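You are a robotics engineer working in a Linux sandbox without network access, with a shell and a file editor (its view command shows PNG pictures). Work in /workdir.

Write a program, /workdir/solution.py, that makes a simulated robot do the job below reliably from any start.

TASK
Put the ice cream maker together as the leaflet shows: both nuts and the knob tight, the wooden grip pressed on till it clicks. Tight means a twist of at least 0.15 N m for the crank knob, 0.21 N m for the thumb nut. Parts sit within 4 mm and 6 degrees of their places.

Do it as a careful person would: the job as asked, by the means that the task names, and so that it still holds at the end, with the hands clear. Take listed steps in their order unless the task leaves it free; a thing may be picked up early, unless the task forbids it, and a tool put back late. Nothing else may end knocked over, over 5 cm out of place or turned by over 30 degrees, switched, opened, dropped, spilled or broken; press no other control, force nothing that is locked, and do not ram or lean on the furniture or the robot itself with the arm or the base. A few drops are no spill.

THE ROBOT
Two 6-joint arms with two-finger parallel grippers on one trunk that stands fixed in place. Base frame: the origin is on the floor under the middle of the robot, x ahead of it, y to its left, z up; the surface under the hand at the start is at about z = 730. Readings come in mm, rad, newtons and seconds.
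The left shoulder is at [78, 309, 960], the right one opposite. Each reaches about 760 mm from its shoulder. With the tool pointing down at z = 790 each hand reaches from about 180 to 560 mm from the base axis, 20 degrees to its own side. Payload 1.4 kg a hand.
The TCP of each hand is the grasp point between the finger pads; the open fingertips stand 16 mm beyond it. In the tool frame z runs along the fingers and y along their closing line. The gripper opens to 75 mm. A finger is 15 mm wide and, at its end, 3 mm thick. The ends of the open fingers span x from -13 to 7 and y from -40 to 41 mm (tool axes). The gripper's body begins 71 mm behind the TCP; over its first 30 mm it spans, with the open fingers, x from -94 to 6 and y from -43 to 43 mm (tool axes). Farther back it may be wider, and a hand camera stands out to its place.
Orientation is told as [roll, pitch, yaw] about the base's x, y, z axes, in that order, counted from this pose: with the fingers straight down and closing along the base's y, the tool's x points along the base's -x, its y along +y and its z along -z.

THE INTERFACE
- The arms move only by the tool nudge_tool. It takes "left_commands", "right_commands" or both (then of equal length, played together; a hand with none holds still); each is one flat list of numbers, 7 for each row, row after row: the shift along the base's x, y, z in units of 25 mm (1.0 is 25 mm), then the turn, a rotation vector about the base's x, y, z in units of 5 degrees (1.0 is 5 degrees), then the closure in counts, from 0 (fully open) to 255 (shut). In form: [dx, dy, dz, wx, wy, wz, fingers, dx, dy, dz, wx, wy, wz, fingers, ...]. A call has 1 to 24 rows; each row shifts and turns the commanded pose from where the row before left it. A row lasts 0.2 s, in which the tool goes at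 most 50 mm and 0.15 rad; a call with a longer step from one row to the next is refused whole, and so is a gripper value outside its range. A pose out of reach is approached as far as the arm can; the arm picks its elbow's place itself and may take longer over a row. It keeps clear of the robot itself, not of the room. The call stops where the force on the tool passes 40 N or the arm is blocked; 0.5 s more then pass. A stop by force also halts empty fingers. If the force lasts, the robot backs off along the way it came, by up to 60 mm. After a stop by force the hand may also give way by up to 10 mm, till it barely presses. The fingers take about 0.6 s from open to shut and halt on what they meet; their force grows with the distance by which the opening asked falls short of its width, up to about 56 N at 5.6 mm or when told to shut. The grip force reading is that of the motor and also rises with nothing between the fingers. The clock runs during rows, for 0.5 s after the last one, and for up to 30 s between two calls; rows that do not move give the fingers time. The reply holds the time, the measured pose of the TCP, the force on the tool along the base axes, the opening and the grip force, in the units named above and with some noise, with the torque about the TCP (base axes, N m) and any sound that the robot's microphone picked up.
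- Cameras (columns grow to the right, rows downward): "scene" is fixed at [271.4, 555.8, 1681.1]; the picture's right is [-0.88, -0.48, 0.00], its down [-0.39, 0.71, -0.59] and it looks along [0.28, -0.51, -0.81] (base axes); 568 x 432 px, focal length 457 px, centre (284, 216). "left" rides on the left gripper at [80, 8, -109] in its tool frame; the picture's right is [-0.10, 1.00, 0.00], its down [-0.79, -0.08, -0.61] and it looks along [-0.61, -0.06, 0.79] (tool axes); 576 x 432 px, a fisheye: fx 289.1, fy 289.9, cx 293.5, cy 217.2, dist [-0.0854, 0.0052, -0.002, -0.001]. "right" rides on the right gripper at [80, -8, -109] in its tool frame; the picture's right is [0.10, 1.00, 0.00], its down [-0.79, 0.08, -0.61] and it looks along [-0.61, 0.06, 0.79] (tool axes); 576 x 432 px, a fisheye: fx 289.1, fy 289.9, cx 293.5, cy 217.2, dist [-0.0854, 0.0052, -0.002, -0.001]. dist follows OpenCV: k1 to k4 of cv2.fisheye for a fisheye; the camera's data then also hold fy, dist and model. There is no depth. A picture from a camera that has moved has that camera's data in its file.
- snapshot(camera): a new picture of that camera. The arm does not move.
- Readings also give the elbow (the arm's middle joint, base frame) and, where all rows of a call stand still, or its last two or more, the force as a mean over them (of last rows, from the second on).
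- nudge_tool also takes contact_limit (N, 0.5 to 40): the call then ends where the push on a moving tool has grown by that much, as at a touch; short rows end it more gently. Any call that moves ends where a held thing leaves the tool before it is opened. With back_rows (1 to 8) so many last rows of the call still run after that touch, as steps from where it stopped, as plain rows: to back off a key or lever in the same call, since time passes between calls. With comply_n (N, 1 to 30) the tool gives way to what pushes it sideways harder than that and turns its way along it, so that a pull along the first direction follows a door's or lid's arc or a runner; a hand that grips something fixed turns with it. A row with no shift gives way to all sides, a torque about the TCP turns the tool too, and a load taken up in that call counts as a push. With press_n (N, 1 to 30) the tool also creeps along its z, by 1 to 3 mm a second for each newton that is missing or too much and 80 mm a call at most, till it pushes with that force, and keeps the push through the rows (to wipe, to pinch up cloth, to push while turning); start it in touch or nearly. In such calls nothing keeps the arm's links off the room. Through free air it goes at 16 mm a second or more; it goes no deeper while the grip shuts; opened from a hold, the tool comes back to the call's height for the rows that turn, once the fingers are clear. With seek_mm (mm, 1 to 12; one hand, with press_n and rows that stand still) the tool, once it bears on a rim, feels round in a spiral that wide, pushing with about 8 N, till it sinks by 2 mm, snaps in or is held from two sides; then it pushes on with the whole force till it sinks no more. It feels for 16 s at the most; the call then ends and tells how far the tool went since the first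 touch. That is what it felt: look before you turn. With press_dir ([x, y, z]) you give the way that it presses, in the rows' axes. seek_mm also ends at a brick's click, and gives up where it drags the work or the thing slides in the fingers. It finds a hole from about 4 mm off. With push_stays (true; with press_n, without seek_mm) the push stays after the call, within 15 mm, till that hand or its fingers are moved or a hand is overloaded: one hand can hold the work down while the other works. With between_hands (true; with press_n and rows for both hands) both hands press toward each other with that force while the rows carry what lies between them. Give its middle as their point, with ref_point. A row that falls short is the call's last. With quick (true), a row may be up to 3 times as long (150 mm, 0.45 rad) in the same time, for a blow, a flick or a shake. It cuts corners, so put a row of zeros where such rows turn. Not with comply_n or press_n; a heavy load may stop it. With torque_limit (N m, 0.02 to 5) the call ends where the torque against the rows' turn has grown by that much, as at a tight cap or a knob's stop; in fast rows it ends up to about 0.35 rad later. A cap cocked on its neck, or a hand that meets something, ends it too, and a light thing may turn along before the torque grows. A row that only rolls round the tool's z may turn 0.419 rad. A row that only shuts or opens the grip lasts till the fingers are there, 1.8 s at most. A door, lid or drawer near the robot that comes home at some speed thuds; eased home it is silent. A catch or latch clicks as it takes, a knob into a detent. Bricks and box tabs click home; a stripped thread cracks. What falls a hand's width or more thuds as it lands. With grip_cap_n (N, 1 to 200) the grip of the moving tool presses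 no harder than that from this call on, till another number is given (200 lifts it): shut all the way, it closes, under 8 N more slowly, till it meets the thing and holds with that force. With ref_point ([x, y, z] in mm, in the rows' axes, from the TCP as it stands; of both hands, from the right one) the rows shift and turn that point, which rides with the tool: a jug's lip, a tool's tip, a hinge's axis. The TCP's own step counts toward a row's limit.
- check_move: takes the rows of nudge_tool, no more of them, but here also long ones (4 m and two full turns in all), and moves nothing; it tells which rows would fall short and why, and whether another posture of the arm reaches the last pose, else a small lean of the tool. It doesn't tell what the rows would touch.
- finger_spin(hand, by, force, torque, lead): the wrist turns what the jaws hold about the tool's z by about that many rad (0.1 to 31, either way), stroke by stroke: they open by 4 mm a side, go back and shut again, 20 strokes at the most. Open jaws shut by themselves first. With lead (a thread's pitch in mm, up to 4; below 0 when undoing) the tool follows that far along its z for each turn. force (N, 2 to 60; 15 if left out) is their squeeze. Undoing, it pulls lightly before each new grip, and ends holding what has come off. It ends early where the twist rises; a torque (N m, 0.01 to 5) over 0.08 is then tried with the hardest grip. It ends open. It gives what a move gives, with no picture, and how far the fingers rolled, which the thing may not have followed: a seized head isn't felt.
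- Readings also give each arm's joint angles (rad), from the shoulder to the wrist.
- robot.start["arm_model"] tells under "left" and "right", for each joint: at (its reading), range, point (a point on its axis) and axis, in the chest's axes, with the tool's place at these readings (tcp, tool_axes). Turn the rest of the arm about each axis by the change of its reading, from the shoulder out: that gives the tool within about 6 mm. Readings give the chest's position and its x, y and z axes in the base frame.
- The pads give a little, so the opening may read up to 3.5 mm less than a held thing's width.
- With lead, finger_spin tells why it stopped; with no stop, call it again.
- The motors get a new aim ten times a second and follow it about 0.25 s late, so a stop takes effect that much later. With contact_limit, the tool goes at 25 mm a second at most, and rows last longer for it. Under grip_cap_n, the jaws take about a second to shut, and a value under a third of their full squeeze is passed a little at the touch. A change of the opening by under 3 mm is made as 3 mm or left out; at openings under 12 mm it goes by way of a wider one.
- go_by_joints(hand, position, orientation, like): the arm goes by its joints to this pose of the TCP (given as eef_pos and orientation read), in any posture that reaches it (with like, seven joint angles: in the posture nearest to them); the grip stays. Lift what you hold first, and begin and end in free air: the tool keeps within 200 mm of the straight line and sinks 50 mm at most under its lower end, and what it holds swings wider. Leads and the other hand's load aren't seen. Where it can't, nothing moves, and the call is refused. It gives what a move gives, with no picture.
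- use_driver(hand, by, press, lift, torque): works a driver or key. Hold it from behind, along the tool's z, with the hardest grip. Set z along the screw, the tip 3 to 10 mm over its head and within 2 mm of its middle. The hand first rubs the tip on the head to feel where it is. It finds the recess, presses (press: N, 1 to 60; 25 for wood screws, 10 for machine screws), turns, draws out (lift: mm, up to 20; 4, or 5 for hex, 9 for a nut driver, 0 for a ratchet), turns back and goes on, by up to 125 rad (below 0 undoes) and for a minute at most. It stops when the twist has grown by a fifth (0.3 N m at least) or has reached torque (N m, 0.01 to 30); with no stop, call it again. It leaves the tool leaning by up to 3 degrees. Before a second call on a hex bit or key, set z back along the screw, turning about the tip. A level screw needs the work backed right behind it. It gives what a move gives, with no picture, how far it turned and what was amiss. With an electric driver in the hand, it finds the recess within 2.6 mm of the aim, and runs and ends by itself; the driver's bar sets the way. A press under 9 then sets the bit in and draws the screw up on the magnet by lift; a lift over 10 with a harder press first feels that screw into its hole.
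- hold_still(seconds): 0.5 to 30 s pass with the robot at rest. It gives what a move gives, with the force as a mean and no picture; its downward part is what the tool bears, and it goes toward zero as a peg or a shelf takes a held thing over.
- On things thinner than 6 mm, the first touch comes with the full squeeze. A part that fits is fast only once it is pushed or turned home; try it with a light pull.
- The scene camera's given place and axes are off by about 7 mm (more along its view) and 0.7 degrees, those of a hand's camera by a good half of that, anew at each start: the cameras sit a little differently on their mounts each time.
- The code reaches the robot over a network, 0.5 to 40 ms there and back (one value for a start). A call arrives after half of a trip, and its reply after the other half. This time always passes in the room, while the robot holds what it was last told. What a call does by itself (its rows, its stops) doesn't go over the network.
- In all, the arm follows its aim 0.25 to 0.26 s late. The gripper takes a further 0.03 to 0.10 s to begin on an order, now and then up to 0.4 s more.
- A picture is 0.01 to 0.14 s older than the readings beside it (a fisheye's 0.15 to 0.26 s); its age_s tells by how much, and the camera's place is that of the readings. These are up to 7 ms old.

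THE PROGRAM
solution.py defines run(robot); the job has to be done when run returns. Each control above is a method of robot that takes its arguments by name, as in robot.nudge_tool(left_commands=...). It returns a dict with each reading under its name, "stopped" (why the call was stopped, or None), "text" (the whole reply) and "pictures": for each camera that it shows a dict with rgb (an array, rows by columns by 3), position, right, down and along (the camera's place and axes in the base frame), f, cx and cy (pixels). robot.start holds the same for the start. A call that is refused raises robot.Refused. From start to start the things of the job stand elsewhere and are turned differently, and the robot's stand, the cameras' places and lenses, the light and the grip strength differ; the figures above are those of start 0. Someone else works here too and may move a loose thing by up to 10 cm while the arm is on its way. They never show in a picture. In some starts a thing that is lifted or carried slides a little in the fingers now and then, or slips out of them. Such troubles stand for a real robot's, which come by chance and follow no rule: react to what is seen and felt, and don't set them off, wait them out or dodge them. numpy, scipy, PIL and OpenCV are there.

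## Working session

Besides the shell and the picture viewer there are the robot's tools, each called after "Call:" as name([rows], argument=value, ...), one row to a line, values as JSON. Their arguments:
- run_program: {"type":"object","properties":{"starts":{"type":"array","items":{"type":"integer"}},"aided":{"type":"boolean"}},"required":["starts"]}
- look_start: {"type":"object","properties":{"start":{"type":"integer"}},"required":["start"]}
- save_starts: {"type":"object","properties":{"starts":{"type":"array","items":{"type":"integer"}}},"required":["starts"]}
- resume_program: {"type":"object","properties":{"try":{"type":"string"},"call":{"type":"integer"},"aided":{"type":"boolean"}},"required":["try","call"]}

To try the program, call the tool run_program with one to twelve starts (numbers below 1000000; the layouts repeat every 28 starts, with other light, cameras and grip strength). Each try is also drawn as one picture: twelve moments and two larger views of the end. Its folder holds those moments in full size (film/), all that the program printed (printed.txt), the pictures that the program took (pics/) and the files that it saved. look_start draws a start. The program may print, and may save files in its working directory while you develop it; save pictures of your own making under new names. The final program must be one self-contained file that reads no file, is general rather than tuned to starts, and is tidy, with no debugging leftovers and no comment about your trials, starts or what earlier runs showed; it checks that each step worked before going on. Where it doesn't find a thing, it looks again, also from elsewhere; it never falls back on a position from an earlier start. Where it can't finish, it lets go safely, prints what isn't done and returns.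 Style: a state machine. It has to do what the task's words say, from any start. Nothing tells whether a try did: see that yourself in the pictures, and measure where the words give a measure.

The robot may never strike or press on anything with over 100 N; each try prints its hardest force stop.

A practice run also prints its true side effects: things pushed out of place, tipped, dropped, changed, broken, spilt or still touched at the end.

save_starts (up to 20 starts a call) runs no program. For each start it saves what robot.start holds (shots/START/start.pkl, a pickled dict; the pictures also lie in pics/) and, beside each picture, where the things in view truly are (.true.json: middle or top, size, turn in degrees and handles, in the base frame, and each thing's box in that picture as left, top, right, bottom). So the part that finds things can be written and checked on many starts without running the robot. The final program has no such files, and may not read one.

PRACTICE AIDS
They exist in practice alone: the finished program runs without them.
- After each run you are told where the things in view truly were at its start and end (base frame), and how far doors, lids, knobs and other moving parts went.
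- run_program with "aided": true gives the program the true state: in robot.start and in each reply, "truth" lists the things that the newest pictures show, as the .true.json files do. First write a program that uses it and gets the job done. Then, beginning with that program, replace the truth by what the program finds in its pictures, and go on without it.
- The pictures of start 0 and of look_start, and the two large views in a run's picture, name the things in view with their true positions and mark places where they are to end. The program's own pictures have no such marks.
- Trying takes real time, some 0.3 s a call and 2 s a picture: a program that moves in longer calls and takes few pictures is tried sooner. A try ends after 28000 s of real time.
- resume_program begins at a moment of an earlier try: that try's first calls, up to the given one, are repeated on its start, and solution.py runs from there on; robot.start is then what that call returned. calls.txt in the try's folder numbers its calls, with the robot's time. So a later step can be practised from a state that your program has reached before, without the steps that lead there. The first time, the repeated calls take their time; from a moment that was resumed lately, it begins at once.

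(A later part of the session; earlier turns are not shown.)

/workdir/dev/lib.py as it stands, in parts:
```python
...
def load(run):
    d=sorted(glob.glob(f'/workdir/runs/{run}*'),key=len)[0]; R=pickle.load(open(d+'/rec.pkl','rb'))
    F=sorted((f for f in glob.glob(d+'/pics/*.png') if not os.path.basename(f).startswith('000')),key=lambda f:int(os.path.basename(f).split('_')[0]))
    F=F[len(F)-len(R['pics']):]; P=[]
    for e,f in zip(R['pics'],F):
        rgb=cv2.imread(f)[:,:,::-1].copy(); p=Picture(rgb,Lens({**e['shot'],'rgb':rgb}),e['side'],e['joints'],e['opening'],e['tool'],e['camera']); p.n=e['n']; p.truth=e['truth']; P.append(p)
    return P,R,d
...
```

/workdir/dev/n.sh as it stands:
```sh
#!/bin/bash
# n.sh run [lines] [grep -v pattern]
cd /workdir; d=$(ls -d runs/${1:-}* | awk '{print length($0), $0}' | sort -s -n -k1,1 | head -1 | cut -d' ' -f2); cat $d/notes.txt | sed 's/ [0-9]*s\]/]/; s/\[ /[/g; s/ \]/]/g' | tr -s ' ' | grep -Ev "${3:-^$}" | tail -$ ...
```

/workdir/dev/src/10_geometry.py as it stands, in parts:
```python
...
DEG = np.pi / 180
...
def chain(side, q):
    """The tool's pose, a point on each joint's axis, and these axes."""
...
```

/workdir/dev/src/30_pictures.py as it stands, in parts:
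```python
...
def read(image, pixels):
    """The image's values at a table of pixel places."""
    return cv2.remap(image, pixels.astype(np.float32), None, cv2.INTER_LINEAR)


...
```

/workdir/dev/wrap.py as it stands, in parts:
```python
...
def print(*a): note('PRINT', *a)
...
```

Call:
run_program(starts=[1,10,25,0], aided=true)

```text
start 1: the program ran to its end; ended at 342 s after 256 calls; force stops 0; side effects: ice nut2 on the floor; picture: runs/032_start1/film.png
truly, at the start (base frame, mm): wooden tub middle [386.0, 239.0, 830.0], turned -88.0 degrees; cream can middle [428.0, 446.0, 802.0], turned 165.0 degrees; dasher middle [706.0, 438.0, 842.0], turned -7.0 degrees; can lid middle [394.0, 655.0, 744.0], turned -6.0 degrees; top frame middle [541.0, -122.0, 744.0], turned 87.0 degrees; white bushing middle [368.0, -225.0, 734.0], turned -146.0 degrees; crank middle [403.0, -30.0, 748.0], turned 123.0 degrees; thumb nut middle [631.0, 299.0, 737.0], turned 93.0 degrees; thumb nut middle [330.0, -37.0, 737.0], turned -127.0 degrees; crank knob middle [331.0, -170.0, 739.0], turned -72.0 degrees; wooden grip middle [474.0, -43.0, 742.0], turned -89.0 degrees
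truly, at the end (base frame, mm): wooden tub middle [386.0, 239.0, 830.0], turned -88.0 degrees; cream can middle [385.0, 240.0, 814.0], turned 135.0 degrees; can lid middle [385.0, 239.0, 893.0], turned -35.0 degrees; top frame middle [387.0, 239.0, 925.0], turned 92.0 degrees; white bushing middle [368.0, -225.0, 734.0], turned -146.0 degrees; crank middle [403.0, -30.0, 748.0], turned 123.0 degrees; thumb nut middle [631.0, 299.0, 737.0], turned 93.0 degrees; thumb nut middle [952.0, 481.0, 13.0], turned 56.0 degrees; crank knob middle [331.0, -170.0, 739.0], turned -72.0 degrees; wooden grip middle [474.0, -43.0, 742.0], turned -89.0 degrees
truly, parts that move: radio volume knob turns from 0 (shut) to 270 (open) degrees: 0 at the start, 0 to 0 on the way, 0 at the end; radio tuning knob turns from 0 (shut) to 270 (open) degrees: 0 at the start, 0 to 0 on the way, 0 at the end
calls 256 wall 463 cpu 28 fitted 4 Setback: the left arm was stopped: stopped in row 7 (left hand): the h

start 10: the program ran to its end; ended at 308 s after 222 calls; force stops 0; side effects: none; picture: runs/032_start10/film.png
truly, at the start (base frame, mm): wooden tub middle [547.0, 207.0, 830.0], turned -83.0 degrees; cream can middle [353.0, 247.0, 802.0], turned -122.0 degrees; dasher middle [494.0, 451.0, 842.0], turned -103.0 degrees; can lid middle [300.0, 462.0, 744.0], turned -176.0 degrees; top frame middle [417.0, -206.0, 744.0], turned -79.0 degrees; white bushing middle [281.0, 10.0, 734.0], turned -147.0 degrees; crank middle [359.0, 11.0, 748.0], turned -62.0 degrees; thumb nut middle [560.0, -7.0, 737.0], turned 140.0 degrees; thumb nut middle [505.0, -180.0, 737.0], turned 24.0 degrees; crank knob middle [275.0, -307.0, 739.0], turned 31.0 degrees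; wooden grip middle [288.0, -119.0, 742.0], turned -24.0 degrees
truly, at the end (base frame, mm): wooden tub middle [389.0, 239.0, 831.0], turned -100.0 degrees; cream can middle [389.0, 240.0, 814.0], turned -149.0 degrees; dasher middle [388.0, 240.0, 858.0], turned -130.0 degrees; can lid middle [300.0, 462.0, 744.0], turned -176.0 degrees; top frame middle [417.0, -206.0, 744.0], turned -79.0 degrees; white bushing middle [281.0, 10.0, 734.0], turned -147.0 degrees; crank middle [359.0, 11.0, 748.0], turned -62.0 degrees; thumb nut middle [560.0, -7.0, 737.0], turned 140.0 degrees; thumb nut middle [505.0, -180.0, 737.0], turned 24.0 degrees; crank knob middle [275.0, -307.0, 739.0], turned 31.0 degrees; wooden grip middle [288.0, -119.0, 742.0], turned -24.0 degrees
calls 222 wall 403 cpu 34 fitted 2 Setback: the fingers have not closed on the lid.

start 25: the program ran to its end; ended at 105 s after 74 calls; force stops 0; side effects: ice lid is still touched; picture: runs/032_start25/film.png
truly, at the start (base frame, mm): wooden tub middle [539.0, 132.0, 830.0], turned -172.0 degrees; cream can middle [310.0, 383.0, 802.0], turned -51.0 degrees; dasher middle [487.0, 441.0, 842.0], turned -174.0 degrees; can lid middle [327.0, 81.0, 744.0], turned 178.0 degrees; top frame middle [514.0, -291.0, 744.0], turned -11.0 degrees; white bushing middle [519.0, -171.0, 734.0], turned -89.0 degrees; crank middle [432.0, -190.0, 748.0], turned 153.0 degrees; thumb nut middle [275.0, -42.0, 737.0], turned -43.0 degrees; thumb nut middle [387.0, -82.0, 737.0], turned -145.0 degrees; crank knob middle [333.0, -95.0, 739.0], turned 36.0 degrees; wooden grip middle [307.0, -239.0, 742.0], turned -64.0 degrees
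truly, at the end (base frame, mm): wooden tub middle [539.0, 132.0, 830.0], turned -172.0 degrees; cream can middle [310.0, 383.0, 802.0], turned -51.0 degrees; dasher middle [487.0, 441.0, 842.0], turned -174.0 degrees; can lid middle [321.0, 84.0, 785.0], turned 178.0 degrees; top frame middle [514.0, -291.0, 744.0], turned -11.0 degrees; white bushing middle [519.0, -171.0, 734.0], turned -89.0 degrees; crank middle [432.0, -190.0, 748.0], turned 153.0 degrees; thumb nut middle [275.0, -42.0, 737.0], turned -43.0 degrees; thumb nut middle [387.0, -82.0, 737.0], turned -145.0 degrees; crank knob middle [333.0, -95.0, 739.0], turned 36.0 degrees; wooden grip middle [307.0, -239.0, 742.0], turned -64.0 degrees
calls 74 wall 147 cpu 31 fitted 0 Setback: the left arm finds no free way.

start 0: the program ran to its end; ended at 212 s after 166 calls; force stops 0; side effects: none; picture: runs/032_start0/film.png
truly, at the start (base frame, mm): wooden tub middle [705.0, 93.0, 830.0], turned -177.0 degrees; cream can middle [479.0, 166.0, 802.0], turned -29.0 degrees; dasher middle [763.0, 300.0, 842.0], turned 144.0 degrees; can lid middle [457.0, 338.0, 744.0], turned 45.0 degrees; top frame middle [622.0, -325.0, 744.0], turned -126.0 degrees; white bushing middle [374.0, 75.0, 734.0], turned -45.0 degrees; crank middle [443.0, -212.0, 748.0], turned -79.0 degrees; thumb nut middle [441.0, 50.0, 737.0], turned 52.0 degrees; thumb nut middle [503.0, -407.0, 737.0], turned 172.0 degrees; crank knob middle [339.0, -199.0, 739.0], turned -111.0 degrees; wooden grip middle [462.0, -54.0, 742.0], turned 128.0 degrees
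truly, at the end (base frame, mm): wooden tub middle [402.0, 278.0, 831.0], turned -96.0 degrees; cream can middle [385.0, 482.0, 802.0], turned 27.0 degrees; dasher middle [763.0, 300.0, 842.0], turned 144.0 degrees; can lid middle [583.0, 441.0, 744.0], turned 62.0 degrees; top frame middle [622.0, -325.0, 744.0], turned -126.0 degrees; white bushing middle [374.0, 75.0, 734.0], turned -45.0 degrees; crank middle [443.0, -212.0, 748.0], turned -79.0 degrees; thumb nut middle [441.0, 50.0, 737.0], turned 52.0 degrees; thumb nut middle [503.0, -407.0, 737.0], turned 172.0 degrees; crank knob middle [339.0, -199.0, 739.0], turned -111.0 degrees; wooden grip middle [462.0, -54.0, 742.0], turned 128.0 degrees
truly, parts that move: radio volume knob turns from 0 (shut) to 270 (open) degrees: 0 at the start, 0 to 0 on the way, 0 at the end; radio tuning knob turns from 0 (shut) to 270 (open) degrees: 0 at the start, 0 to 0 on the way, 0 at the end
calls 166 wall 289 cpu 26 fitted 0 Setback: the can is not where it was.
```

```bash
cd /workdir; dev/n.sh 032_start1 200; dev/n.sh 032_start0 200
```

```text
[0] SURVEY
[64] PLAN
[65] FETCH can left lean 20 [443. 385.] -> [373. 181.]
[68] see can 0.68/473 [-0.1 1.2 3.] [0.2 -0.3 -0.] 
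[74] see can 0.72/421 [2.4 4.3 1.1] [1.8 0.4 -0.8] 
[75] INSERT
[78] see can 0.70/422 [0. 0. 0.3] [0. -0.1 0.1] 
[78] see tub 0.68/273 [-0.4 -0.3 0.8] [-0.2 0. 0.1] 
[84] see can 0.71/430 [0.1 0. 0.4] [0. -0.1 0.] 
[84] see tub 0.67/265 [-0.1 0.7 0.] [-0.1 0.1 0.] 
[105] lower from 143.8 to 0.3 (0.0) in 18 [-0.7 0.3] [0.2 0.1 -0.]
[105] RELEASE
[111] see tub 0.61/343 [-0.1 0.2 0.1] [-0.1 0. -0.] 
[111] see can 0.76/436 [-1.5 0.1 0.3] [-0.1 0.1 0.] 
[112] PLAN
[112] truth cream can [-1. -1. 11.5] yaw 223.00 tilt 0
[112] FETCH dasher left lean 60 [707. 418.] -> [380. 230.]
[115] see dasher 0.52/88 0.54/89 [-3.3 0.3 4.] [0. -0.1 -0.8] 
[121] see dasher 0.58/245 [1.1 -0.3 -1.6] [-0.2 0.1 0.5] 
[122] INSERT
[125] see dasher 0.56/238 [0.4 -0.1 -0.1] [-0.1 -0.2 0.1] 
[125] see tub 0.64/32 [0.2 -1.8 0.9] [-0.1 -0.1 -0.1] 
[131] see dasher 0.55/241 0.57/237 [-0.2 0.1 0.] [0. 0. 0.] 
[131] see tub 0.67/35 [1.4 0.8 -0.] [-0. -0.1 0.3] 
[152] lower from 147.0 to -1.5 (0.0) in 17 [1.2 0.5] [-0. 0.5 0.2]
[152] RELEASE
[158] see tub 0.57/145 [-1.1 0.1 -0.2] [-0.2 0.1 -0.4] 
[158] see dasher 0.49/88 0.49/87 [-0.1 0.5 -0.8] [-0.1 -0.4 0.2] 
[159] PLAN
[159] truth dasher [-1. 0. 16.] yaw 60.00 tilt 0
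[159] FETCH lid left lean 40 [400. 639.] -> [379. 227.]
[162] see lid 0.77/450 [-1.5 1.6 3.9] [0.1 -0.1 -0.] 
[168] see lid 0.70/394 [-0.1 0.4 -0.3] [0.2 -0. 0.] 
[169] INSERT
[173] see lid 0.76/395 [0.1 0.1 -0.] [-0. -0.1 0.] 
[173] see tub 0.60/225 [0.3 -0.5 -0.5] [-0.1 -0. 0.1] 
[173] see dasher 0.52/198 0.54/195 [0. -0.1 0.1] [0.1 0.8 0.1] 
[178] see lid 0.76/395 [0. -0. -0.] [-0. -0. -0.] 
[178] see tub 0.69/216 [-0.3 -0.5 0.1] [-0. 0. -0.1] 
[178] see dasher 0.54/182 0.55/181 [0. -0. 0.1] [0. -0.1 0.1] 
[196] lower from 94.4 to -0.7 (0.0) in 14 [-0.8 -0.9] [0. 0.1 -0.3]
[196] RELEASE
[202] see tub 0.67/169 [0.2 -0.1 -0.1] [-0.1 -0.1 0.1] 
[202] see lid 0.76/308 [-0.2 -0.3 0.3] [-0.1 -0. 0.] 
[203] PLAN
[203] truth can lid [-0. -1. 149.] yaw 53.00 tilt 0
[203] FETCH top frame left lean 40 [531. -133.] -> [383. 234.]
[206] see top frame 0.78/551 [-1.4 0.4 1.2] [0. 0.2 -0.1] 
[214] see top frame 0.70/523 [-0. 0.7 0.2] [-1.3 -0.6 0.] 
[215] INSERT
[219] see top frame 0.70/523 [-0.1 0.1 0.1] [0. -0.1 -0.1] 
[219] see tub 0.66/117 [0.6 -0.4 0.2] [-0.1 -0.1 0.] 
[219] see dasher 0.48/53 0.49/53 [-0.1 0. -0.1] [-0. -0.1 1.4] 
[225] see top frame 0.68/523 [-0.1 -0. 0.] [-0. 0. -0.] 
[225] see tub 0.70/115 [0.8 -0.3 0.5] [-0.1 -0.1 -0.] 
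[225] see dasher 0.47/36 0.57/37 [0.1 0.1 -0.] [-0. -0.1 2.5] 
[235] lower from 62.8 to -0.3 (0.0) in 9 [-0.2 0.5] [0.1 -0.1 0.1]
[235] RELEASE
[241] see tub 0.71/162 [-1.2 -0.1 -0.1] [0.1 0.2 -0.2] 
[241] see top frame 0.71/488 [0.1 -0.1 0.] [-0. -0.1 -0.] 
[242] PLAN
[242] truth top frame [ 0. 1. 181.] yaw 180.00 tilt 0
[242] FETCH thumb nut left lean 0 [325. -49.] -> [386. 336.]
[245] see thumb nut 0.73/102 [-2.3 1.1 0.8] [-0. 0. 0.] 
[254] see thumb nut 0.67/103 [0.7 -0.8 1.] [-0.3 0.1 0.] 
[255] INSERT
[256] at insert:2036 travel:1656 swing:944 send:928
[256] PRINT Setback: the left arm was stopped: stopped in row 7 (left hand): the held thing left the tool; the commanded pose is now the measured one.
[256] RECOVER
[0] SURVEY
[64] PLAN
[64] FETCH can left lean 20 [447. 123.] -> [442. 476.]
[67] see can 0.69/475 [0.4 -0.3 -0.1] [-0.3 -0.2 -0.] 
[73] see can 0.73/428 [3.6 0.6 1.4] [1. -1. -0.9] 
[74] PUT_DOWN
[77] see can 0.71/429 [-0.2 -0.1 -0.2] [-0.1 0.1 -0.1] 
[84] lower from 6.2 to -0.4 (-2.0) in 3 [0.2 2.2] [0.1 -0.2 0.2]
[90] see can 0.68/478 [0.7 0.2 -0.4] [0.2 -0.3 0.] 
[91] PLAN
[91] FETCH lid left lean 20 [449. 336.] -> [577. 439.]
[94] see lid 0.65/415 [0.1 2.3 0.1] [0. -0.1 0.] 
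[100] see lid 0.65/419 [0.4 0.3 -0.2] [0.1 -0.2 -0.4] 
[101] PUT_DOWN
[104] see lid 0.70/423 [0.3 -0. -7.1] [0.2 -1. -0.1] 
[109] lower from 7.6 to -0.8 (-2.0) in 3 [0.1 0.7] [-0.1 -0.1 0.2]
[115] see lid 0.69/408 [-0.9 -0.5 0.4] [-0. -0.3 -0.] 
[116] PLAN
[116] DRAG tub left lean 60 [736. 170.] -> [315. 324.]
[119] see tub 0.63/172 [2.6 -0.5 0.1] [-0. -0. 0.2] 
[125] see tub 0.44/63 0.50/63 [6.3 -5.5 -0.2] [0.3 -0.3 1.8] 
[128] see tub 0.50/62 0.52/62 [4. -0.5 0.7] [0.2 -0.1 2.9] 
[131] see tub 0.54/64 0.54/63 [0.4 0.2 -0.4] [0. 0.1 1.6] 
[134] see tub 0.54/63 0.55/63 [0.4 -1.2 0.1] [-0. 0.1 0.3] 
[137] see tub 0.55/63 0.56/63 [-0.3 0.7 -0.4] [0.1 0.1 -0.9] 
[140] see tub 0.60/63 [-0.1 0.2 -0.4] [-0. 0.2 0.2] 
[143] see tub 0.59/64 [-1.1 -0.4 -0.4] [-0.1 0.3 0.2] 
[146] see tub 0.61/63 [-0.7 -0.4 -0.2] [-0.2 0.2 0.7] 
[149] see tub 0.60/63 [-0.4 -0.6 -0.1] [-0.2 0.2 -0.2] 
[152] see tub 0.64/63 [-0.8 -0.8 -0.3] [-0.2 0.2 0.1] 
[155] see tub 0.63/63 [-2.5 -3.4 -0.9] [0.1 0.2 -0.7] 
[161] see tub 0.64/187 [1.3 3.3 1.6] [-0.2 -0.1 0.2] 
[162] PLAN
[162] FETCH can left lean 20 [384. 555.] -> [388. 326.]
[165] see can 0.11/449 0.13/511 [-11.7 -22.6 -15.2] [0.5 -0.6 0.] NONE
[165] at fetch:2025 take:1689 see_on_table:1607
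[165] PRINT Setback: the can is not where it was.
[166] RECOVER
```

```bash
cd /workdir; cat > dev/t.py <<'E'
exec(open('/workdir/dev/lib.py').read())
R=pickle.load(open('/workdir/runs/032_start1/rec.pkl','rb'))
for n,name,kw,e in R['log'][-8:]:
    if 'left_eef_pos' in e: print(n,name,e['time'],e['left_eef_pos'],e['left_gripper_width'],e['left_gripper_force'],(np.reshape(kw['left_commands'],(-1,7))[:,:3]*25).round().astype(int).tolist() if 'left_commands' in kw and n>250 else '')
print(R['log'][-1][3]['text'][:300])
E
python3 dev/t.py; dev/n.sh 032_start10 200 '^$' | tail -42; ls runs/032_start1 runs/032_start1/film | grep -v state_
```

```text
249 nudge_tool 329.4 [332.4, -38.8, 751.7] 56.1 0.0 
250 nudge_tool 330.5 [332.2, -37.1, 751.1] 56.1 0.0 
251 nudge_tool 332.8 [330.9, -35.3, 750.9] 26.7 30.5 [[0, 0, 0], [0, 0, 0]]
252 nudge_tool 334.5 [330.9, -33.3, 793.8] 26.7 29.8 [[0, 0, 4], [0, 1, 9], [0, 0, 11], [0, 0, 11], [0, 0, 9], [0, 0, 4]]
253 hold_still 335.5 [331.0, -33.6, 794.2] 26.7 30.3 
255 hold_still 336.6 [331.1, -33.6, 794.3] 26.7 29.5 
256 nudge_tool 341.7 [329.4, -36.7, 944.4] 0.0 38.2 [[1, -1, 10], [1, -2, 19], [0, -2, 24], [-1, -1, 24], [-2, 0, 24], [-2, 2, 24], [-3, 3, 24], [-4, 4, 24], [7, 14, 5], [8, 15, 3], [7, 15, 3], [6, 15, 3], [5, 15, 2], [5, 15, 2], [4, 15, 2], [3, 15, 2], [2, 15, 2], [2, 15, 2], [1, 15, 2], [0, 14, 2], [0, 14, 2], [-1, 14, 1], [-1, 14, 1], [-2, 13, 1]]
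time: 341.7
left_eef_pos: [329.4, -36.7, 944.4]
left_orientation: [-0.005, -0.11, -1.065]
left_ft_force: [-0.1, 0.1, 0.0]
left_torque: [0.02, -0.01, 0.0]
left_gripper_width: 0.0
left_gripper_force: 38.2
left_joint angles: [0.902, 0.744, 0.0, 0.935, 1.356, 1.548, -0.161]
left_elbow: [182.9, 144.0, 11
[89] DRAG tub left lean 4 [454. 186.] -> [297. 250.]
[92] see tub 0.71/365 [0.3 -0.7 1.3] [0. -0.1 -0.3] 
[98] see tub 0.70/293 [-0.8 -2.7 0.1] [0.2 0.3 -2.2] 
[101] see tub 0.68/296 [-0.8 0.9 -0.2] [0.2 0.2 0.2] 
[104] see tub 0.67/296 [-0.9 1.3 -0.2] [0.3 0.3 0.2] 
[107] see tub 0.69/296 [-1.2 0.2 -0.3] [0.3 0.3 0.1] 
[110] see tub 0.68/296 [-0.9 1.3 -0.3] [0.3 0.3 0.2] 
[116] see tub 0.69/370 [1.1 -0.4 1.2] [0.1 -0.2 -0.4] 
[117] PLAN
[117] FETCH can left lean 20 [390. 583.] -> [361. 187.]
[120] see can 0.75/477 [0.2 -0. -0.6] [0.4 -0.2 -0.] 
[126] see can 0.73/423 [-0.1 2.4 0.8] [0.7 1. -0.4] 
[127] INSERT
[131] see can 0.78/420 [0.1 0.4 0.1] [0.2 -0.1 0.] 
[131] see tub 0.64/249 [-0.1 0.8 -0.7] [-0.1 0. 0.1] 
[137] see can 0.77/420 [0.1 0.2 -0.] [0.1 -0. -0.] 
[137] see tub 0.65/246 [0.3 0.4 0.4] [0. -0. 0.] 
[159] lower from 143.3 to -0.5 (0.0) in 20 [0.2 0.8] [0. 0. 0.1]
[159] RELEASE
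[165] see tub 0.54/339 0.55/338 [1.1 0.2 -0.] [-0.1 -0.3 -0.] 
[165] see can 0.73/438 [-1. 1.3 0.4] [0.1 0. 0.] 
[166] PLAN
[166] truth cream can [-1. -0.2 11.5] yaw -49.00 tilt 0
[166] FETCH dasher left lean 30 [490. 438.] -> [382. 233.]
[169] see dasher 0.55/372 [0.5 0.4 -0.4] [0. -0. -0.] 
[175] see dasher 0.61/463 [1.2 0.5 -0.1] [0.1 -0.4 0.5] 
[176] INSERT
[179] see dasher 0.55/461 0.54/463 [-0.4 0.2 0.3] [0. 0. -0.1] 
[179] see tub 0.68/174 [-0.3 -1.1 -0.2] [-0.2 0. 0.] 
[185] see dasher 0.53/463 0.53/460 [-0.2 0. 0.1] [0. 0.1 0.] 
[185] see tub 0.70/175 [-0.4 -0.7 0.1] [-0.1 0.1 -0.] 
[204] lower from 144.1 to -0.7 (0.0) in 17 [0. -0.2] [0. 0.1 -0.1]
[204] RELEASE
[210] see tub 0.62/305 [0.4 -0. -0.2] [-0.2 -0.1 -0.1] 
[210] see dasher 0.48/307 0.48/304 [-0.1 -0.1 0.3] [-0.1 -0.3 0.1] 
[211] PLAN
[211] truth dasher [-0.8 -1.2 16.] yaw -30.00 tilt 0
[211] FETCH lid left lean 40 [293. 452.] -> [378. 235.]
[214] see lid 0.68/326 [0.7 1.1 -0.2] [0.1 -0.1 0.] 
[222] at fetch:2025 take:1692 close_on:1673
[222] PRINT Setback: the fingers have not closed on the lid.
[222] RECOVER
runs/032_start1:
calls.txt
film
film.png
notes.txt
pics
printed.txt
rec.pkl
solution.py

runs/032_start1/film:
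00_0s.png
01_17s.png
02_40s.png
03_57s.png
04_90s.png
05_116s.png
06_139s.png
07_174s.png
08_205s.png
09_243s.png
10_307s.png
11_342s.png
```

View /workdir/runs/032_start1/film.png

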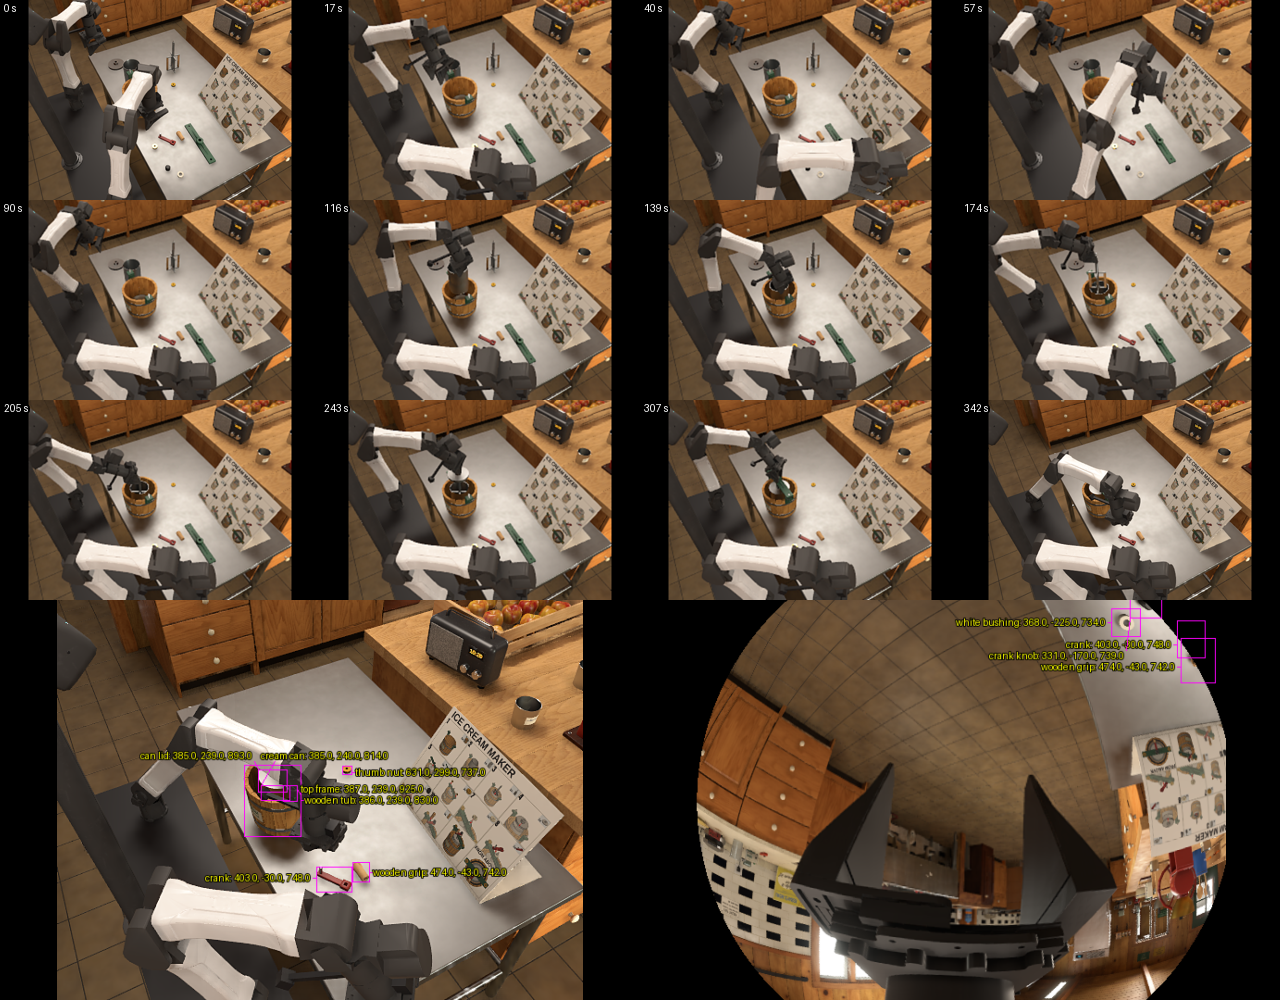

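```bash
cd /workdir; cat > dev/t.py <<'E'
exec(open('/workdir/dev/lib.py').read())
for f in sorted(glob.glob('/workdir/runs/*/rec.pkl')):
    R=pickle.load(open(f,'rb')); prev=None
    for n,name,kw,e in R['log']:
        if e.get('stopped') and 'left the tool' in e['stopped']:
            h='left' if 'left hand' in e['stopped'] else 'right'
            print(f.split('/')[3],n,e['stopped'][:22],prev and (prev['time'],prev[h+'_eef_pos'],prev[h+'_gripper_width']),e['time'],e[h+'_eef_pos'],e['text'].split('\n')[-1][:80])
        if 'left_eef_pos' in e: prev=e
for run in ('032_start10','032_start0'):
    R=pickle.load(open(f'/workdir/runs/{run}/rec.pkl','rb'))
    for n,name,kw,e in R['log'][-12:]:
        if 'left_eef_pos' in e: print(n,name,e['time'],e['left_eef_pos'],e['left_orientation'],e['left_gripper_width'])
    for p in R['pics'][-14:]: print(p['n'],[t['centre'] for t in p['truth'] if t['name']==('can lid' if run[-2:]=='10' else 'cream can')],end=';')
    print()
E
python3 dev/t.py; sed -n '1,3p' runs/032_start1/printed.txt
```

```text
019_start1 148 stopped in row 8 (left (192.1, [389.0, 652.7, 755.5], 30.7) 194.9 [390.6, 651.9, 798.6] stopped in row 8 (left hand): the held thing left the tool; the commanded pose i
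022_start1 293 stopped in row 4 (left (375.5, [384.1, 134.5, 943.6], 7.1) 376.7 [391.0, 132.6, 938.6] stopped in row 4 (left hand): the held thing left the tool; the commanded pose i
022_start1 305 stopped in row 4 (left (401.2, [387.1, 133.3, 940.0], 6.8) 402.3 [392.2, 133.2, 938.9] stopped in row 4 (left hand): the held thing left the tool; the commanded pose i
022_start1 316 stopped in row 12 (lef (423.2, [380.0, 137.1, 940.2], 7.1) 425.8 [389.5, 136.2, 938.7] stopped in row 12 (left hand): the held thing left the tool; the commanded pose 
032_start1 256 stopped in row 7 (left (336.6, [331.1, -33.6, 794.3], 26.7) 341.7 [329.4, -36.7, 944.4] stopped in row 7 (left hand): the held thing left the tool; the commanded pose i
211 hold_still 285.6 [387.7, 241.9, 1001.3] [0.03, -0.51, -0.209] 74.5
212 nudge_tool 289.8 [304.4, 467.3, 831.9] [0.056, -0.707, 0.513] 74.5
213 hold_still 290.8 [304.3, 467.3, 831.8] [0.056, -0.705, 0.515] 74.5
215 nudge_tool 292.4 [307.0, 469.7, 828.5] [0.058, -0.695, 0.511] 59.6
216 nudge_tool 293.9 [297.0, 463.0, 822.6] [0.044, -0.63, 0.518] 59.6
217 nudge_tool 295.9 [292.2, 460.1, 822.7] [0.044, -0.618, 0.519] 59.6
218 nudge_tool 297.8 [289.9, 458.6, 818.9] [0.04, -0.592, 0.52] 59.6
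219 nudge_tool 300.3 [290.1, 459.5, 819.2] [0.042, -0.588, 0.517] 59.6
220 nudge_tool 303.1 [290.0, 459.7, 818.6] [0.042, -0.588, 0.518] 59.6
221 nudge_tool 305.6 [289.1, 460.5, 819.4] [0.044, -0.59, 0.517] 59.6
222 nudge_tool 307.9 [289.1, 460.4, 818.3] [0.044, -0.59, 0.517] 0.0
107 [[300.0, 462.0, 744.0]];110 [[300.0, 462.0, 744.0]];116 [[300.0, 462.0, 744.0]];120 [[300.0, 462.0, 744.0]];126 [[300.0, 462.0, 744.0]];131 [[300.0, 462.0, 744.0]];137 [[300.0, 462.0, 744.0]];165 [[300.0, 462.0, 744.0]];169 [[300.0, 462.0, 744.0]];175 [[300.0, 462.0, 744.0]];179 [[300.0, 462.0, 744.0]];185 [[300.0, 462.0, 744.0]];210 [[300.0, 462.0, 744.0]];214 [[300.0, 462.0, 744.0]];
156 nudge_tool 197.7 [329.6, 325.1, 871.9] [-0.115, -1.035, 1.079] 14.3
157 nudge_tool 198.8 [329.7, 325.1, 871.9] [-0.115, -1.035, 1.08] 32.1
158 nudge_tool 200.6 [331.1, 326.0, 922.8] [-0.126, -1.035, 1.089] 32.1
159 nudge_tool 201.7 [331.1, 325.7, 923.2] [-0.126, -1.035, 1.088] 74.8
160 hold_still 202.7 [331.2, 325.7, 923.3] [-0.127, -1.035, 1.089] 74.8
162 hold_still 203.8 [331.2, 325.7, 923.3] [-0.127, -1.035, 1.089] 74.8
163 nudge_tool 210.0 [381.6, 555.9, 917.9] [0.016, -0.345, 0.78] 74.8
164 hold_still 211.0 [381.7, 555.8, 917.5] [0.016, -0.345, 0.78] 74.8
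166 hold_still 212.2 [381.8, 555.9, 917.6] [0.016, -0.345, 0.78] 74.8
119 [[424.0, 522.0, 802.0]];125 [[424.0, 522.0, 802.0]];128 [[424.0, 522.0, 802.0]];131 [[424.0, 522.0, 802.0]];134 [[424.0, 522.0, 802.0]];137 [[424.0, 522.0, 802.0]];140 [[424.0, 522.0, 802.0]];143 [[424.0, 522.0, 802.0]];146 [[424.0, 522.0, 802.0]];149 [[424.0, 522.0, 802.0]];152 [[424.0, 522.0, 802.0]];155 [[424.0, 522.0, 802.0]];161 [[424.0, 522.0, 802.0]];165 [[385.0, 482.0, 802.0]];
calls 256 wall 463 cpu 28 fitted 4 Setback: the left arm was stopped: stopped in row 7 (left hand): the h
```

```bash
cd /workdir; cat > dev/t.py <<'E'
exec(open('/workdir/dev/lib.py').read())
R=pickle.load(open(f'/workdir/runs/032_start10/rec.pkl','rb'))
for n,name,kw,e in R['log'][-10:]:
    if 'left_eef_pos' in e:
        q=np.delete(e['left_joint angles'],2); print(n,(q/DEG).round(),chain(1,q)[1][2:5].round().tolist(),e['left_ft_force'],[l for l in e['text'].split('\n') if 'joints allow' in l])
E
python3 dev/t.py; ls runs/032_start10/film | tail -1; python3 -c "
import cv2,glob
a=cv2.imread(sorted(glob.glob('/workdir/runs/032_start10/film/*'))[-1]); b=cv2.imread(sorted(glob.glob('/workdir/runs/032_start25/film/*'))[-1]); import numpy as np; cv2.imwrite('/workdir/v/a.png',np.hstack([a,b]))"; dev/n.sh 032_start25 6
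```

```text
213 [-34.  -5. 154. -10.  91.  -3.] [[57.0, 298.0, 1223.0], [204.0, 396.0, 1043.0], [244.0, 422.0, 987.0]] [1.2, -0.9, 2.2] []
215 [-34.  -3. 153. -10.  91.  -3.] [[64.0, 303.0, 1224.0], [209.0, 400.0, 1041.0], [248.0, 426.0, 985.0]] [1.0, -0.1, 0.4] ["left joints allow a turn about the tool's z of: [0.0, -2.269]"]
216 [-34.  -3. 153.  -6.  90.  -3.] [[64.0, 303.0, 1224.0], [210.0, 401.0, 1043.0], [246.0, 426.0, 983.0]] [0.2, -0.1, 1.2] ["left joints allow a turn about the tool's z of: [0.0, -2.269]"]
217 [-34.  -4. 153.  -5.  90.  -4.] [[61.0, 300.0, 1223.0], [208.0, 400.0, 1044.0], [243.0, 424.0, 984.0]] [0.2, -0.1, 1.7] ["left joints allow a turn about the tool's z of: [0.0, -2.269]"]
218 [-34.  -3. 153.  -4.  90.  -4.] [[65.0, 303.0, 1224.0], [210.0, 402.0, 1043.0], [245.0, 425.0, 981.0]] [-0.4, -0.7, 0.7] ["left joints allow a turn about the tool's z of: [0.0, -2.269]"]
219 [-34.  -3. 152.  -3.  90.  -4.] [[65.0, 304.0, 1224.0], [211.0, 403.0, 1044.0], [245.0, 426.0, 982.0]] [1.2, 0.6, 1.0] ["left joints allow a turn about the tool's z of: [0.0, -2.269]"]
220 [-34.  -3. 153.  -3.  90.  -4.] [[66.0, 304.0, 1224.0], [211.0, 403.0, 1042.0], [245.0, 426.0, 981.0]] [0.2, 0.7, 0.5] ["left joints allow a turn about the tool's z of: [0.0, -2.269]"]
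221 [-34.  -3. 153.  -3.  90.  -4.] [[65.0, 303.0, 1224.0], [210.0, 403.0, 1043.0], [244.0, 426.0, 982.0]] [-0.4, 0.2, 1.5] ["left joints allow a turn about the tool's z of: [0.0, -2.269]"]
222 [-34.  -3. 153.  -4.  90.  -4.] [[66.0, 304.0, 1224.0], [210.0, 403.0, 1042.0], [244.0, 427.0, 981.0]] [-1.3, -0.5, -0.1] ["left joints allow a turn about the tool's z of: [0.0, -2.269]"]
11_308s.png
[67] see lid 0.68/443 [-1.8 -0.6 1.3] [-0. 0.2 0.] 
[73] see lid 0.64/469 [-0.2 -0.1 -0.2] [0.1 0.3 -0.1] 
[74] PUT_DOWN
[74] at put_down:2030 put_down:1719 travel:1656 path:1147
[74] PRINT Setback: the left arm finds no free way.
[74] RECOVER
```

View /workdir/v/a.png

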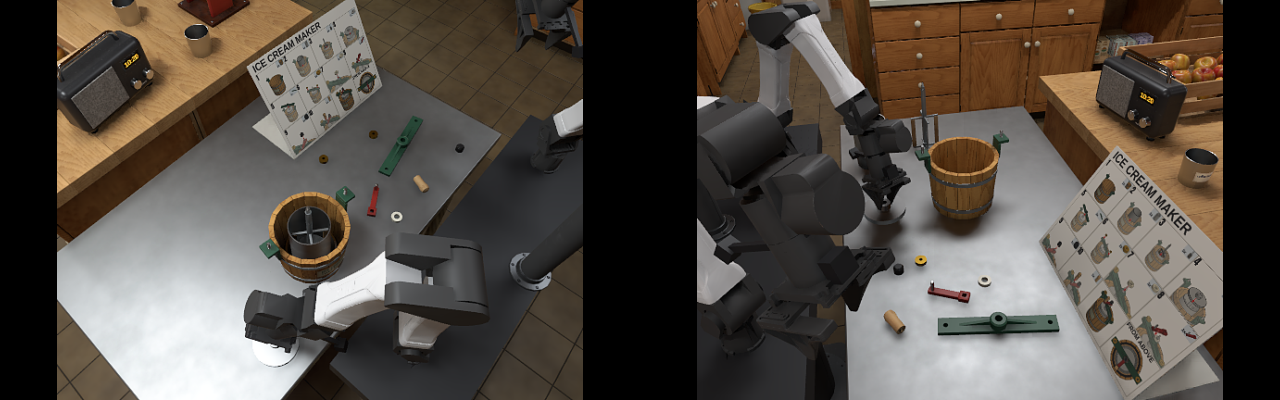

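```bash
cd /workdir && ls && ls dev dev/src && wc -l dev/src/*.py && cat dev/b.sh dev/n.sh && cat dev/wrap.py
```

```text
__pycache__
dev
pics
runs
shots
solution.py
start0
v
dev:
b.sh
base0.py
camlib.py
design.py
e1.py
e2.py
e3.py
e4.py
e5.py
fit1.py
fit2.py
g_all.py
g_finger.py
k0.py
kin.py
lib.py
mont.py
n.sh
p1.py
sfm.py
src
t.py
t2.py
wrap.py
x1.py
x2.py
x3.py
x_common.py
x_survey.py

dev/src:
10_geometry.py
20_meshes.py
25_shapes.py
30_pictures.py
40_fitting.py
50_calibration.py
55_finding.py
60_arms.py
70_world.py
72_handling.py
75_plans.py
78_seeing.py
80_skills.py
90_job.py
  229 dev/src/10_geometry.py
  103 dev/src/20_meshes.py
   77 dev/src/25_shapes.py
  109 dev/src/30_pictures.py
  113 dev/src/40_fitting.py
  121 dev/src/50_calibration.py
   91 dev/src/55_finding.py
  175 dev/src/60_arms.py
  210 dev/src/70_world.py
  100 dev/src/72_handling.py
  252 dev/src/75_plans.py
   57 dev/src/78_seeing.py
  303 dev/src/80_skills.py
  142 dev/src/90_job.py
 2082 total
#!/bin/bash
cd /workdir; cat dev/src/*.py dev/wrap.py "$@" > solution.py; python3 -m py_compile solution.py && wc -l solution.py
#!/bin/bash
# n.sh run [lines] [grep -v pattern]
cd /workdir; d=$(ls -d runs/${1:-}* | awk '{print length($0), $0}' | sort -s -n -k1,1 | head -1 | cut -d' ' -f2); cat $d/notes.txt | sed 's/ [0-9]*s\]/]/; s/\[ /[/g; s/ \]/]/g' | tr -s ' ' | grep -Ev "${3:-^$}" | tail -${2:-200}


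# ======== dev wrapper ========
import pickle as _pickle, time as _time, traceback as _tb, os as _os, builtins as _bi
np.set_printoptions(precision=2, suppress=True, linewidth=200)
class Recorder:
    def __init__(s, robot):
        s._r = robot; s.start = robot.start; s.Refused = robot.Refused; s.n = 0; s.log = []; s.truth = None; s.pics = 0; s.wall = 0; s.t = 0
    def __getattr__(s, name):
        def call(**kw):
            s.n += 1; t0 = _time.time()
            r = getattr(s._r, name)(**kw); s.wall += _time.time() - t0
            e = {k: v for k, v in r.items() if k != 'pictures'}; s.t = r.get('time', s.t)
            if name == 'snapshot':
                s.pics += 1; s.truth = r.get('truth')
                e['shot'] = {k: v for k, v in r['pictures'][kw['camera']].items() if k != 'rgb'}
            else:
                e.pop('truth', None)
                odd = [l for l in r['text'].split('\n') if l.split(':')[0] not in r and 'joints allow' not in l and l.strip()]
                if odd: note('  TEXT', *odd)
            s.log.append((s.n, name, kw, e))
            return r
        return call
PICS = []; DEV = {}
def note(*a):
    R = DEV['R']; open('notes.txt', 'a').write(' '.join([f'[{R.n} {R.t:.0f}s]', *[f'{x:.2f}' if isinstance(x, (float, np.floating)) else str(x) for x in a]]) + '\n')
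def print(*a): note('PRINT', *a)
_look = Arm.look
def _parts(w):
    ix = lambda c: None if c is None else c.name if isinstance(c, Arm) else w.parts.index(c)
    return [(p.shape.name, p.local, ix(p.carrier), p.pose) for p in w.parts]
def _logged_look(self, *a, **k):
    p = _look(self, *a, **k); R = self.rig.robot
    p.n = R.n; p.truth = R.truth
    PICS.append(dict(n=R.n, k=R.pics, side=p.side, joints=p.joints, opening=p.opening, tool=p.tool, camera=p.camera, truth=R.truth, shot=R.log[-1][3]['shot'], parts=_parts(DEV['job'].world), fits=[]))
    return p
Arm.look = _logged_look
_fit = fit
def _name(mesh): return ([s.name for s in globals().values() if isinstance(s, Shape) and s.mesh is mesh] + ['tub'])[0]
def fit(mesh, prior, doubt, pictures, scenery=()):
    r = _fit(mesh, prior, doubt, pictures, scenery)
    if len(PICS) > DEV['survey'] and len(pictures) < 4: PICS[-1]['fits'].append((_name(mesh), prior, r.pose, r.support, r.count))
    return r
_sighting = sighting
def sighting(mesh, prior, doubt, picture, scenery):
    n = len(PICS[-1]['fits']); T = _sighting(mesh, prior, doubt, picture, scenery); F = PICS[-1]['fits'][n:]
    s, t = difference(F[-1][2] if T is None else T, prior)
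    note('  see', _name(mesh), *['%.2f/%d' % f[3:] for f in F], s.round(1), (t / DEG).round(1), 'NONE' if T is None else ''); return T
_lower = lower
def lower(arm, way, height, push=4.0):
    n = DEV['R'].n; h0 = arm.pose[2, 3] - way(0)[2, 3]; left = _lower(arm, way, height, push); s, t = difference(arm.pose, way(left))
    note(' lower from %.1f to %.1f (%.1f) in' % (h0, left, height), DEV['R'].n - n, s[:2].round(1), (t / DEG).round(1)); return left
_roll = Screwing.roll
def _logged_roll(self, end, push=0.0, speed=1.0):
    _roll(self, end, push, speed); s, t = difference(self.arm.pose, self.at(self.angle))
    note('  roll %.0f at %.0f twist %.0f Tz %.2f' % (end / DEG, self.angle / DEG, self.arm.twist, self.arm.torque[2]), s.round(1), 'w', self.arm.opening)
Screwing.roll = _logged_roll
def checkpoint(job, state):
    world, rig = job.world, job.rig; R = rig.robot
    if not R.log or R.log[-1][1] == 'snapshot': rig.call('hold_still', seconds=0.5)
    t = job.transfer; own = {k: v for k, v in job.__dict__.items() if k not in ('rig', 'world', 'site', 'transfer')}
    S = dict(n=R.n, stand=rig.stand, table=world.table, clutter=world.clutter, parts=_parts(world), flags=[(p.fitted, p.lost) for p in world.parts], state=state, own=_pickle.dumps(own) if _plain(own) else None,
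             site=job.site and (job.site.arm.name, job.site.pose, job.site.reached), transfer=t and (world.parts.index(t.part), t.arm.name, (t.grasp.tool, t.grasp.width, t.grasp.cost), t.pick, t.drop, t.seats),
             arms=[{k: v for k, v in a.__dict__.items() if k != 'rig'} for a in rig.arms])
    _pickle.dump(S, open(f'state_{R.n}.pkl', 'wb')); _pickle.dump(dict(log=R.log, pics=PICS), open('rec.pkl', 'wb'))
def _plain(x):
    try: _pickle.dumps(x); return True
    except Exception: return False
def restore(world, path, job=None):
    S = _pickle.load(open(path, 'rb')); rig = world.rig; rig.robot.n = S['n']; rig.stand = S['stand']; world.table = S['table']; world.clutter = S['clutter']
    for a, d in zip(rig.arms, S['arms']): a.__dict__.update(d); a.take_readings()
    shapes = {s.name: s for s in globals().values() if isinstance(s, Shape)}
    world.parts = [Part(shapes[n], L) for n, L, c, _ in S['parts']]
    for p, (_, _, c, _) in zip(world.parts, S['parts']): p.carrier = None if c is None else world.parts[c] if isinstance(c, int) else rig.arms[c == 'right']
    for p, f in zip(world.parts, S.get('flags', [])): p.fitted, p.lost = f
    if job and S.get('site'): job.site = Site(rig.arms[S['site'][0] == 'right'], *S['site'][1:])
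    if job and S.get('transfer'): t = S['transfer']; job.transfer = Transfer(world.parts[t[0]], rig.arms[t[1] == 'right'], Grasp(*t[2]), *t[3:])
    if job and S.get('own'): job.__dict__.update(_pickle.loads(S['own']))
    return S.get('state', 'PLAN')
def _wrap_state(name):
    method = getattr(Job, name.lower())
    def wrapped(self):
        t = self.transfer
        if name != 'SURVEY' and (DEV['R'].log or name != DEV.get('first')): checkpoint(self, name)
        note(name, *(['%s %s lean %.0f' % (t.part.shape.name, t.arm.name, 180 - tilt_of(t.pick) / DEG), t.pick[:2, 3].round(), '->', t.drop[:2, 3].round()] if t and name in ('FETCH', 'DRAG') else []))
        if name == 'PLAN' and t and t.seats: truth_rel(self.world, t.part)
        if DEV.get('until') and DEV['until'](self, name): return State.END
        try: return method(self)
        except Setback: note('  at', *[f'{f.name}:{f.lineno}' for f in _tb.extract_tb(_sys.exc_info()[2])[1:]]); raise
    setattr(Job, name.lower(), wrapped)
import sys as _sys
for _s in State:
    if _s is not State.END: _wrap_state(_s.name)
def run(robot):
    R = DEV['R'] = Recorder(robot); t0 = _time.time(); c0 = _time.process_time(); job = DEV['job'] = Job(R); DEV['survey'] = 20
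    try:
        state = 'SURVEY'
        if robot.start['time'] > 1:
            state = DEV['first'] = restore(job.world, RESUME(robot.start), job); DEV['survey'] = 0
        job.run(State[DEV.get('force', state)])
    except Exception: _bi.print(_tb.format_exc()[-700:]); note(_tb.format_exc())
    _pickle.dump(dict(log=R.log, pics=PICS), open('rec.pkl', 'wb'))
    _bi.print('calls', R.n, 'wall %.0f cpu %.0f' % (_time.time() - t0, _time.process_time() - c0), 'fitted', sum(p.fitted for p in job.world.parts), *[l.split('PRINT')[1].strip()[:70] for l in open('notes.txt') if 'PRINT' in l][-4:])
def RESUME(start):
    """the saved state whose joints are those of this moment"""
    import glob
    q = np.r_[np.delete(start['left_joint angles'], 2), np.delete(start['right_joint angles'], 2)]; best = (9, None)
    for f in sorted(glob.glob(f'/workdir/runs/{DEV.get("from", "")}*/state_*.pkl')):
        S = _pickle.load(open(f, 'rb')); d = abs(np.r_[S['arms'][0]['motors'], S['arms'][1]['motors']] - q).max()
        if d < best[0] + 1e-9: best = (d, f)
    note('RESUME', *best); return best[1]
TRUE = {'wooden tub': 100.5, 'cream can': 72.5, 'dasher': 112, 'can lid': 14, 'top frame': 14, 'thumb nut': 7, 'white bushing': 4.5, 'crank': 18, 'crank knob': 9.5, 'wooden grip': 26}
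def truth_rel(world, part):
    tr = DEV['R'].truth or []; tub = [t for t in tr if t['name'] == 'wooden tub']
    if not tub: return
    T = upright((*tub[0]['centre'][:2], 730), tub[0]['yaw'] * DEG)
    for t in tr:
        c = apply(inverse(T), t['centre'])
        if t['name'] in TRUE and part.shape.name in t['name'] and length(c[:2]) < 130:
            note('   truth', t['name'], (c - (0, 0, TRUE[t['name']])).round(1), 'yaw', round(t['yaw'] - tub[0]['yaw'], 1), 'tilt', t.get('tilt'))
```

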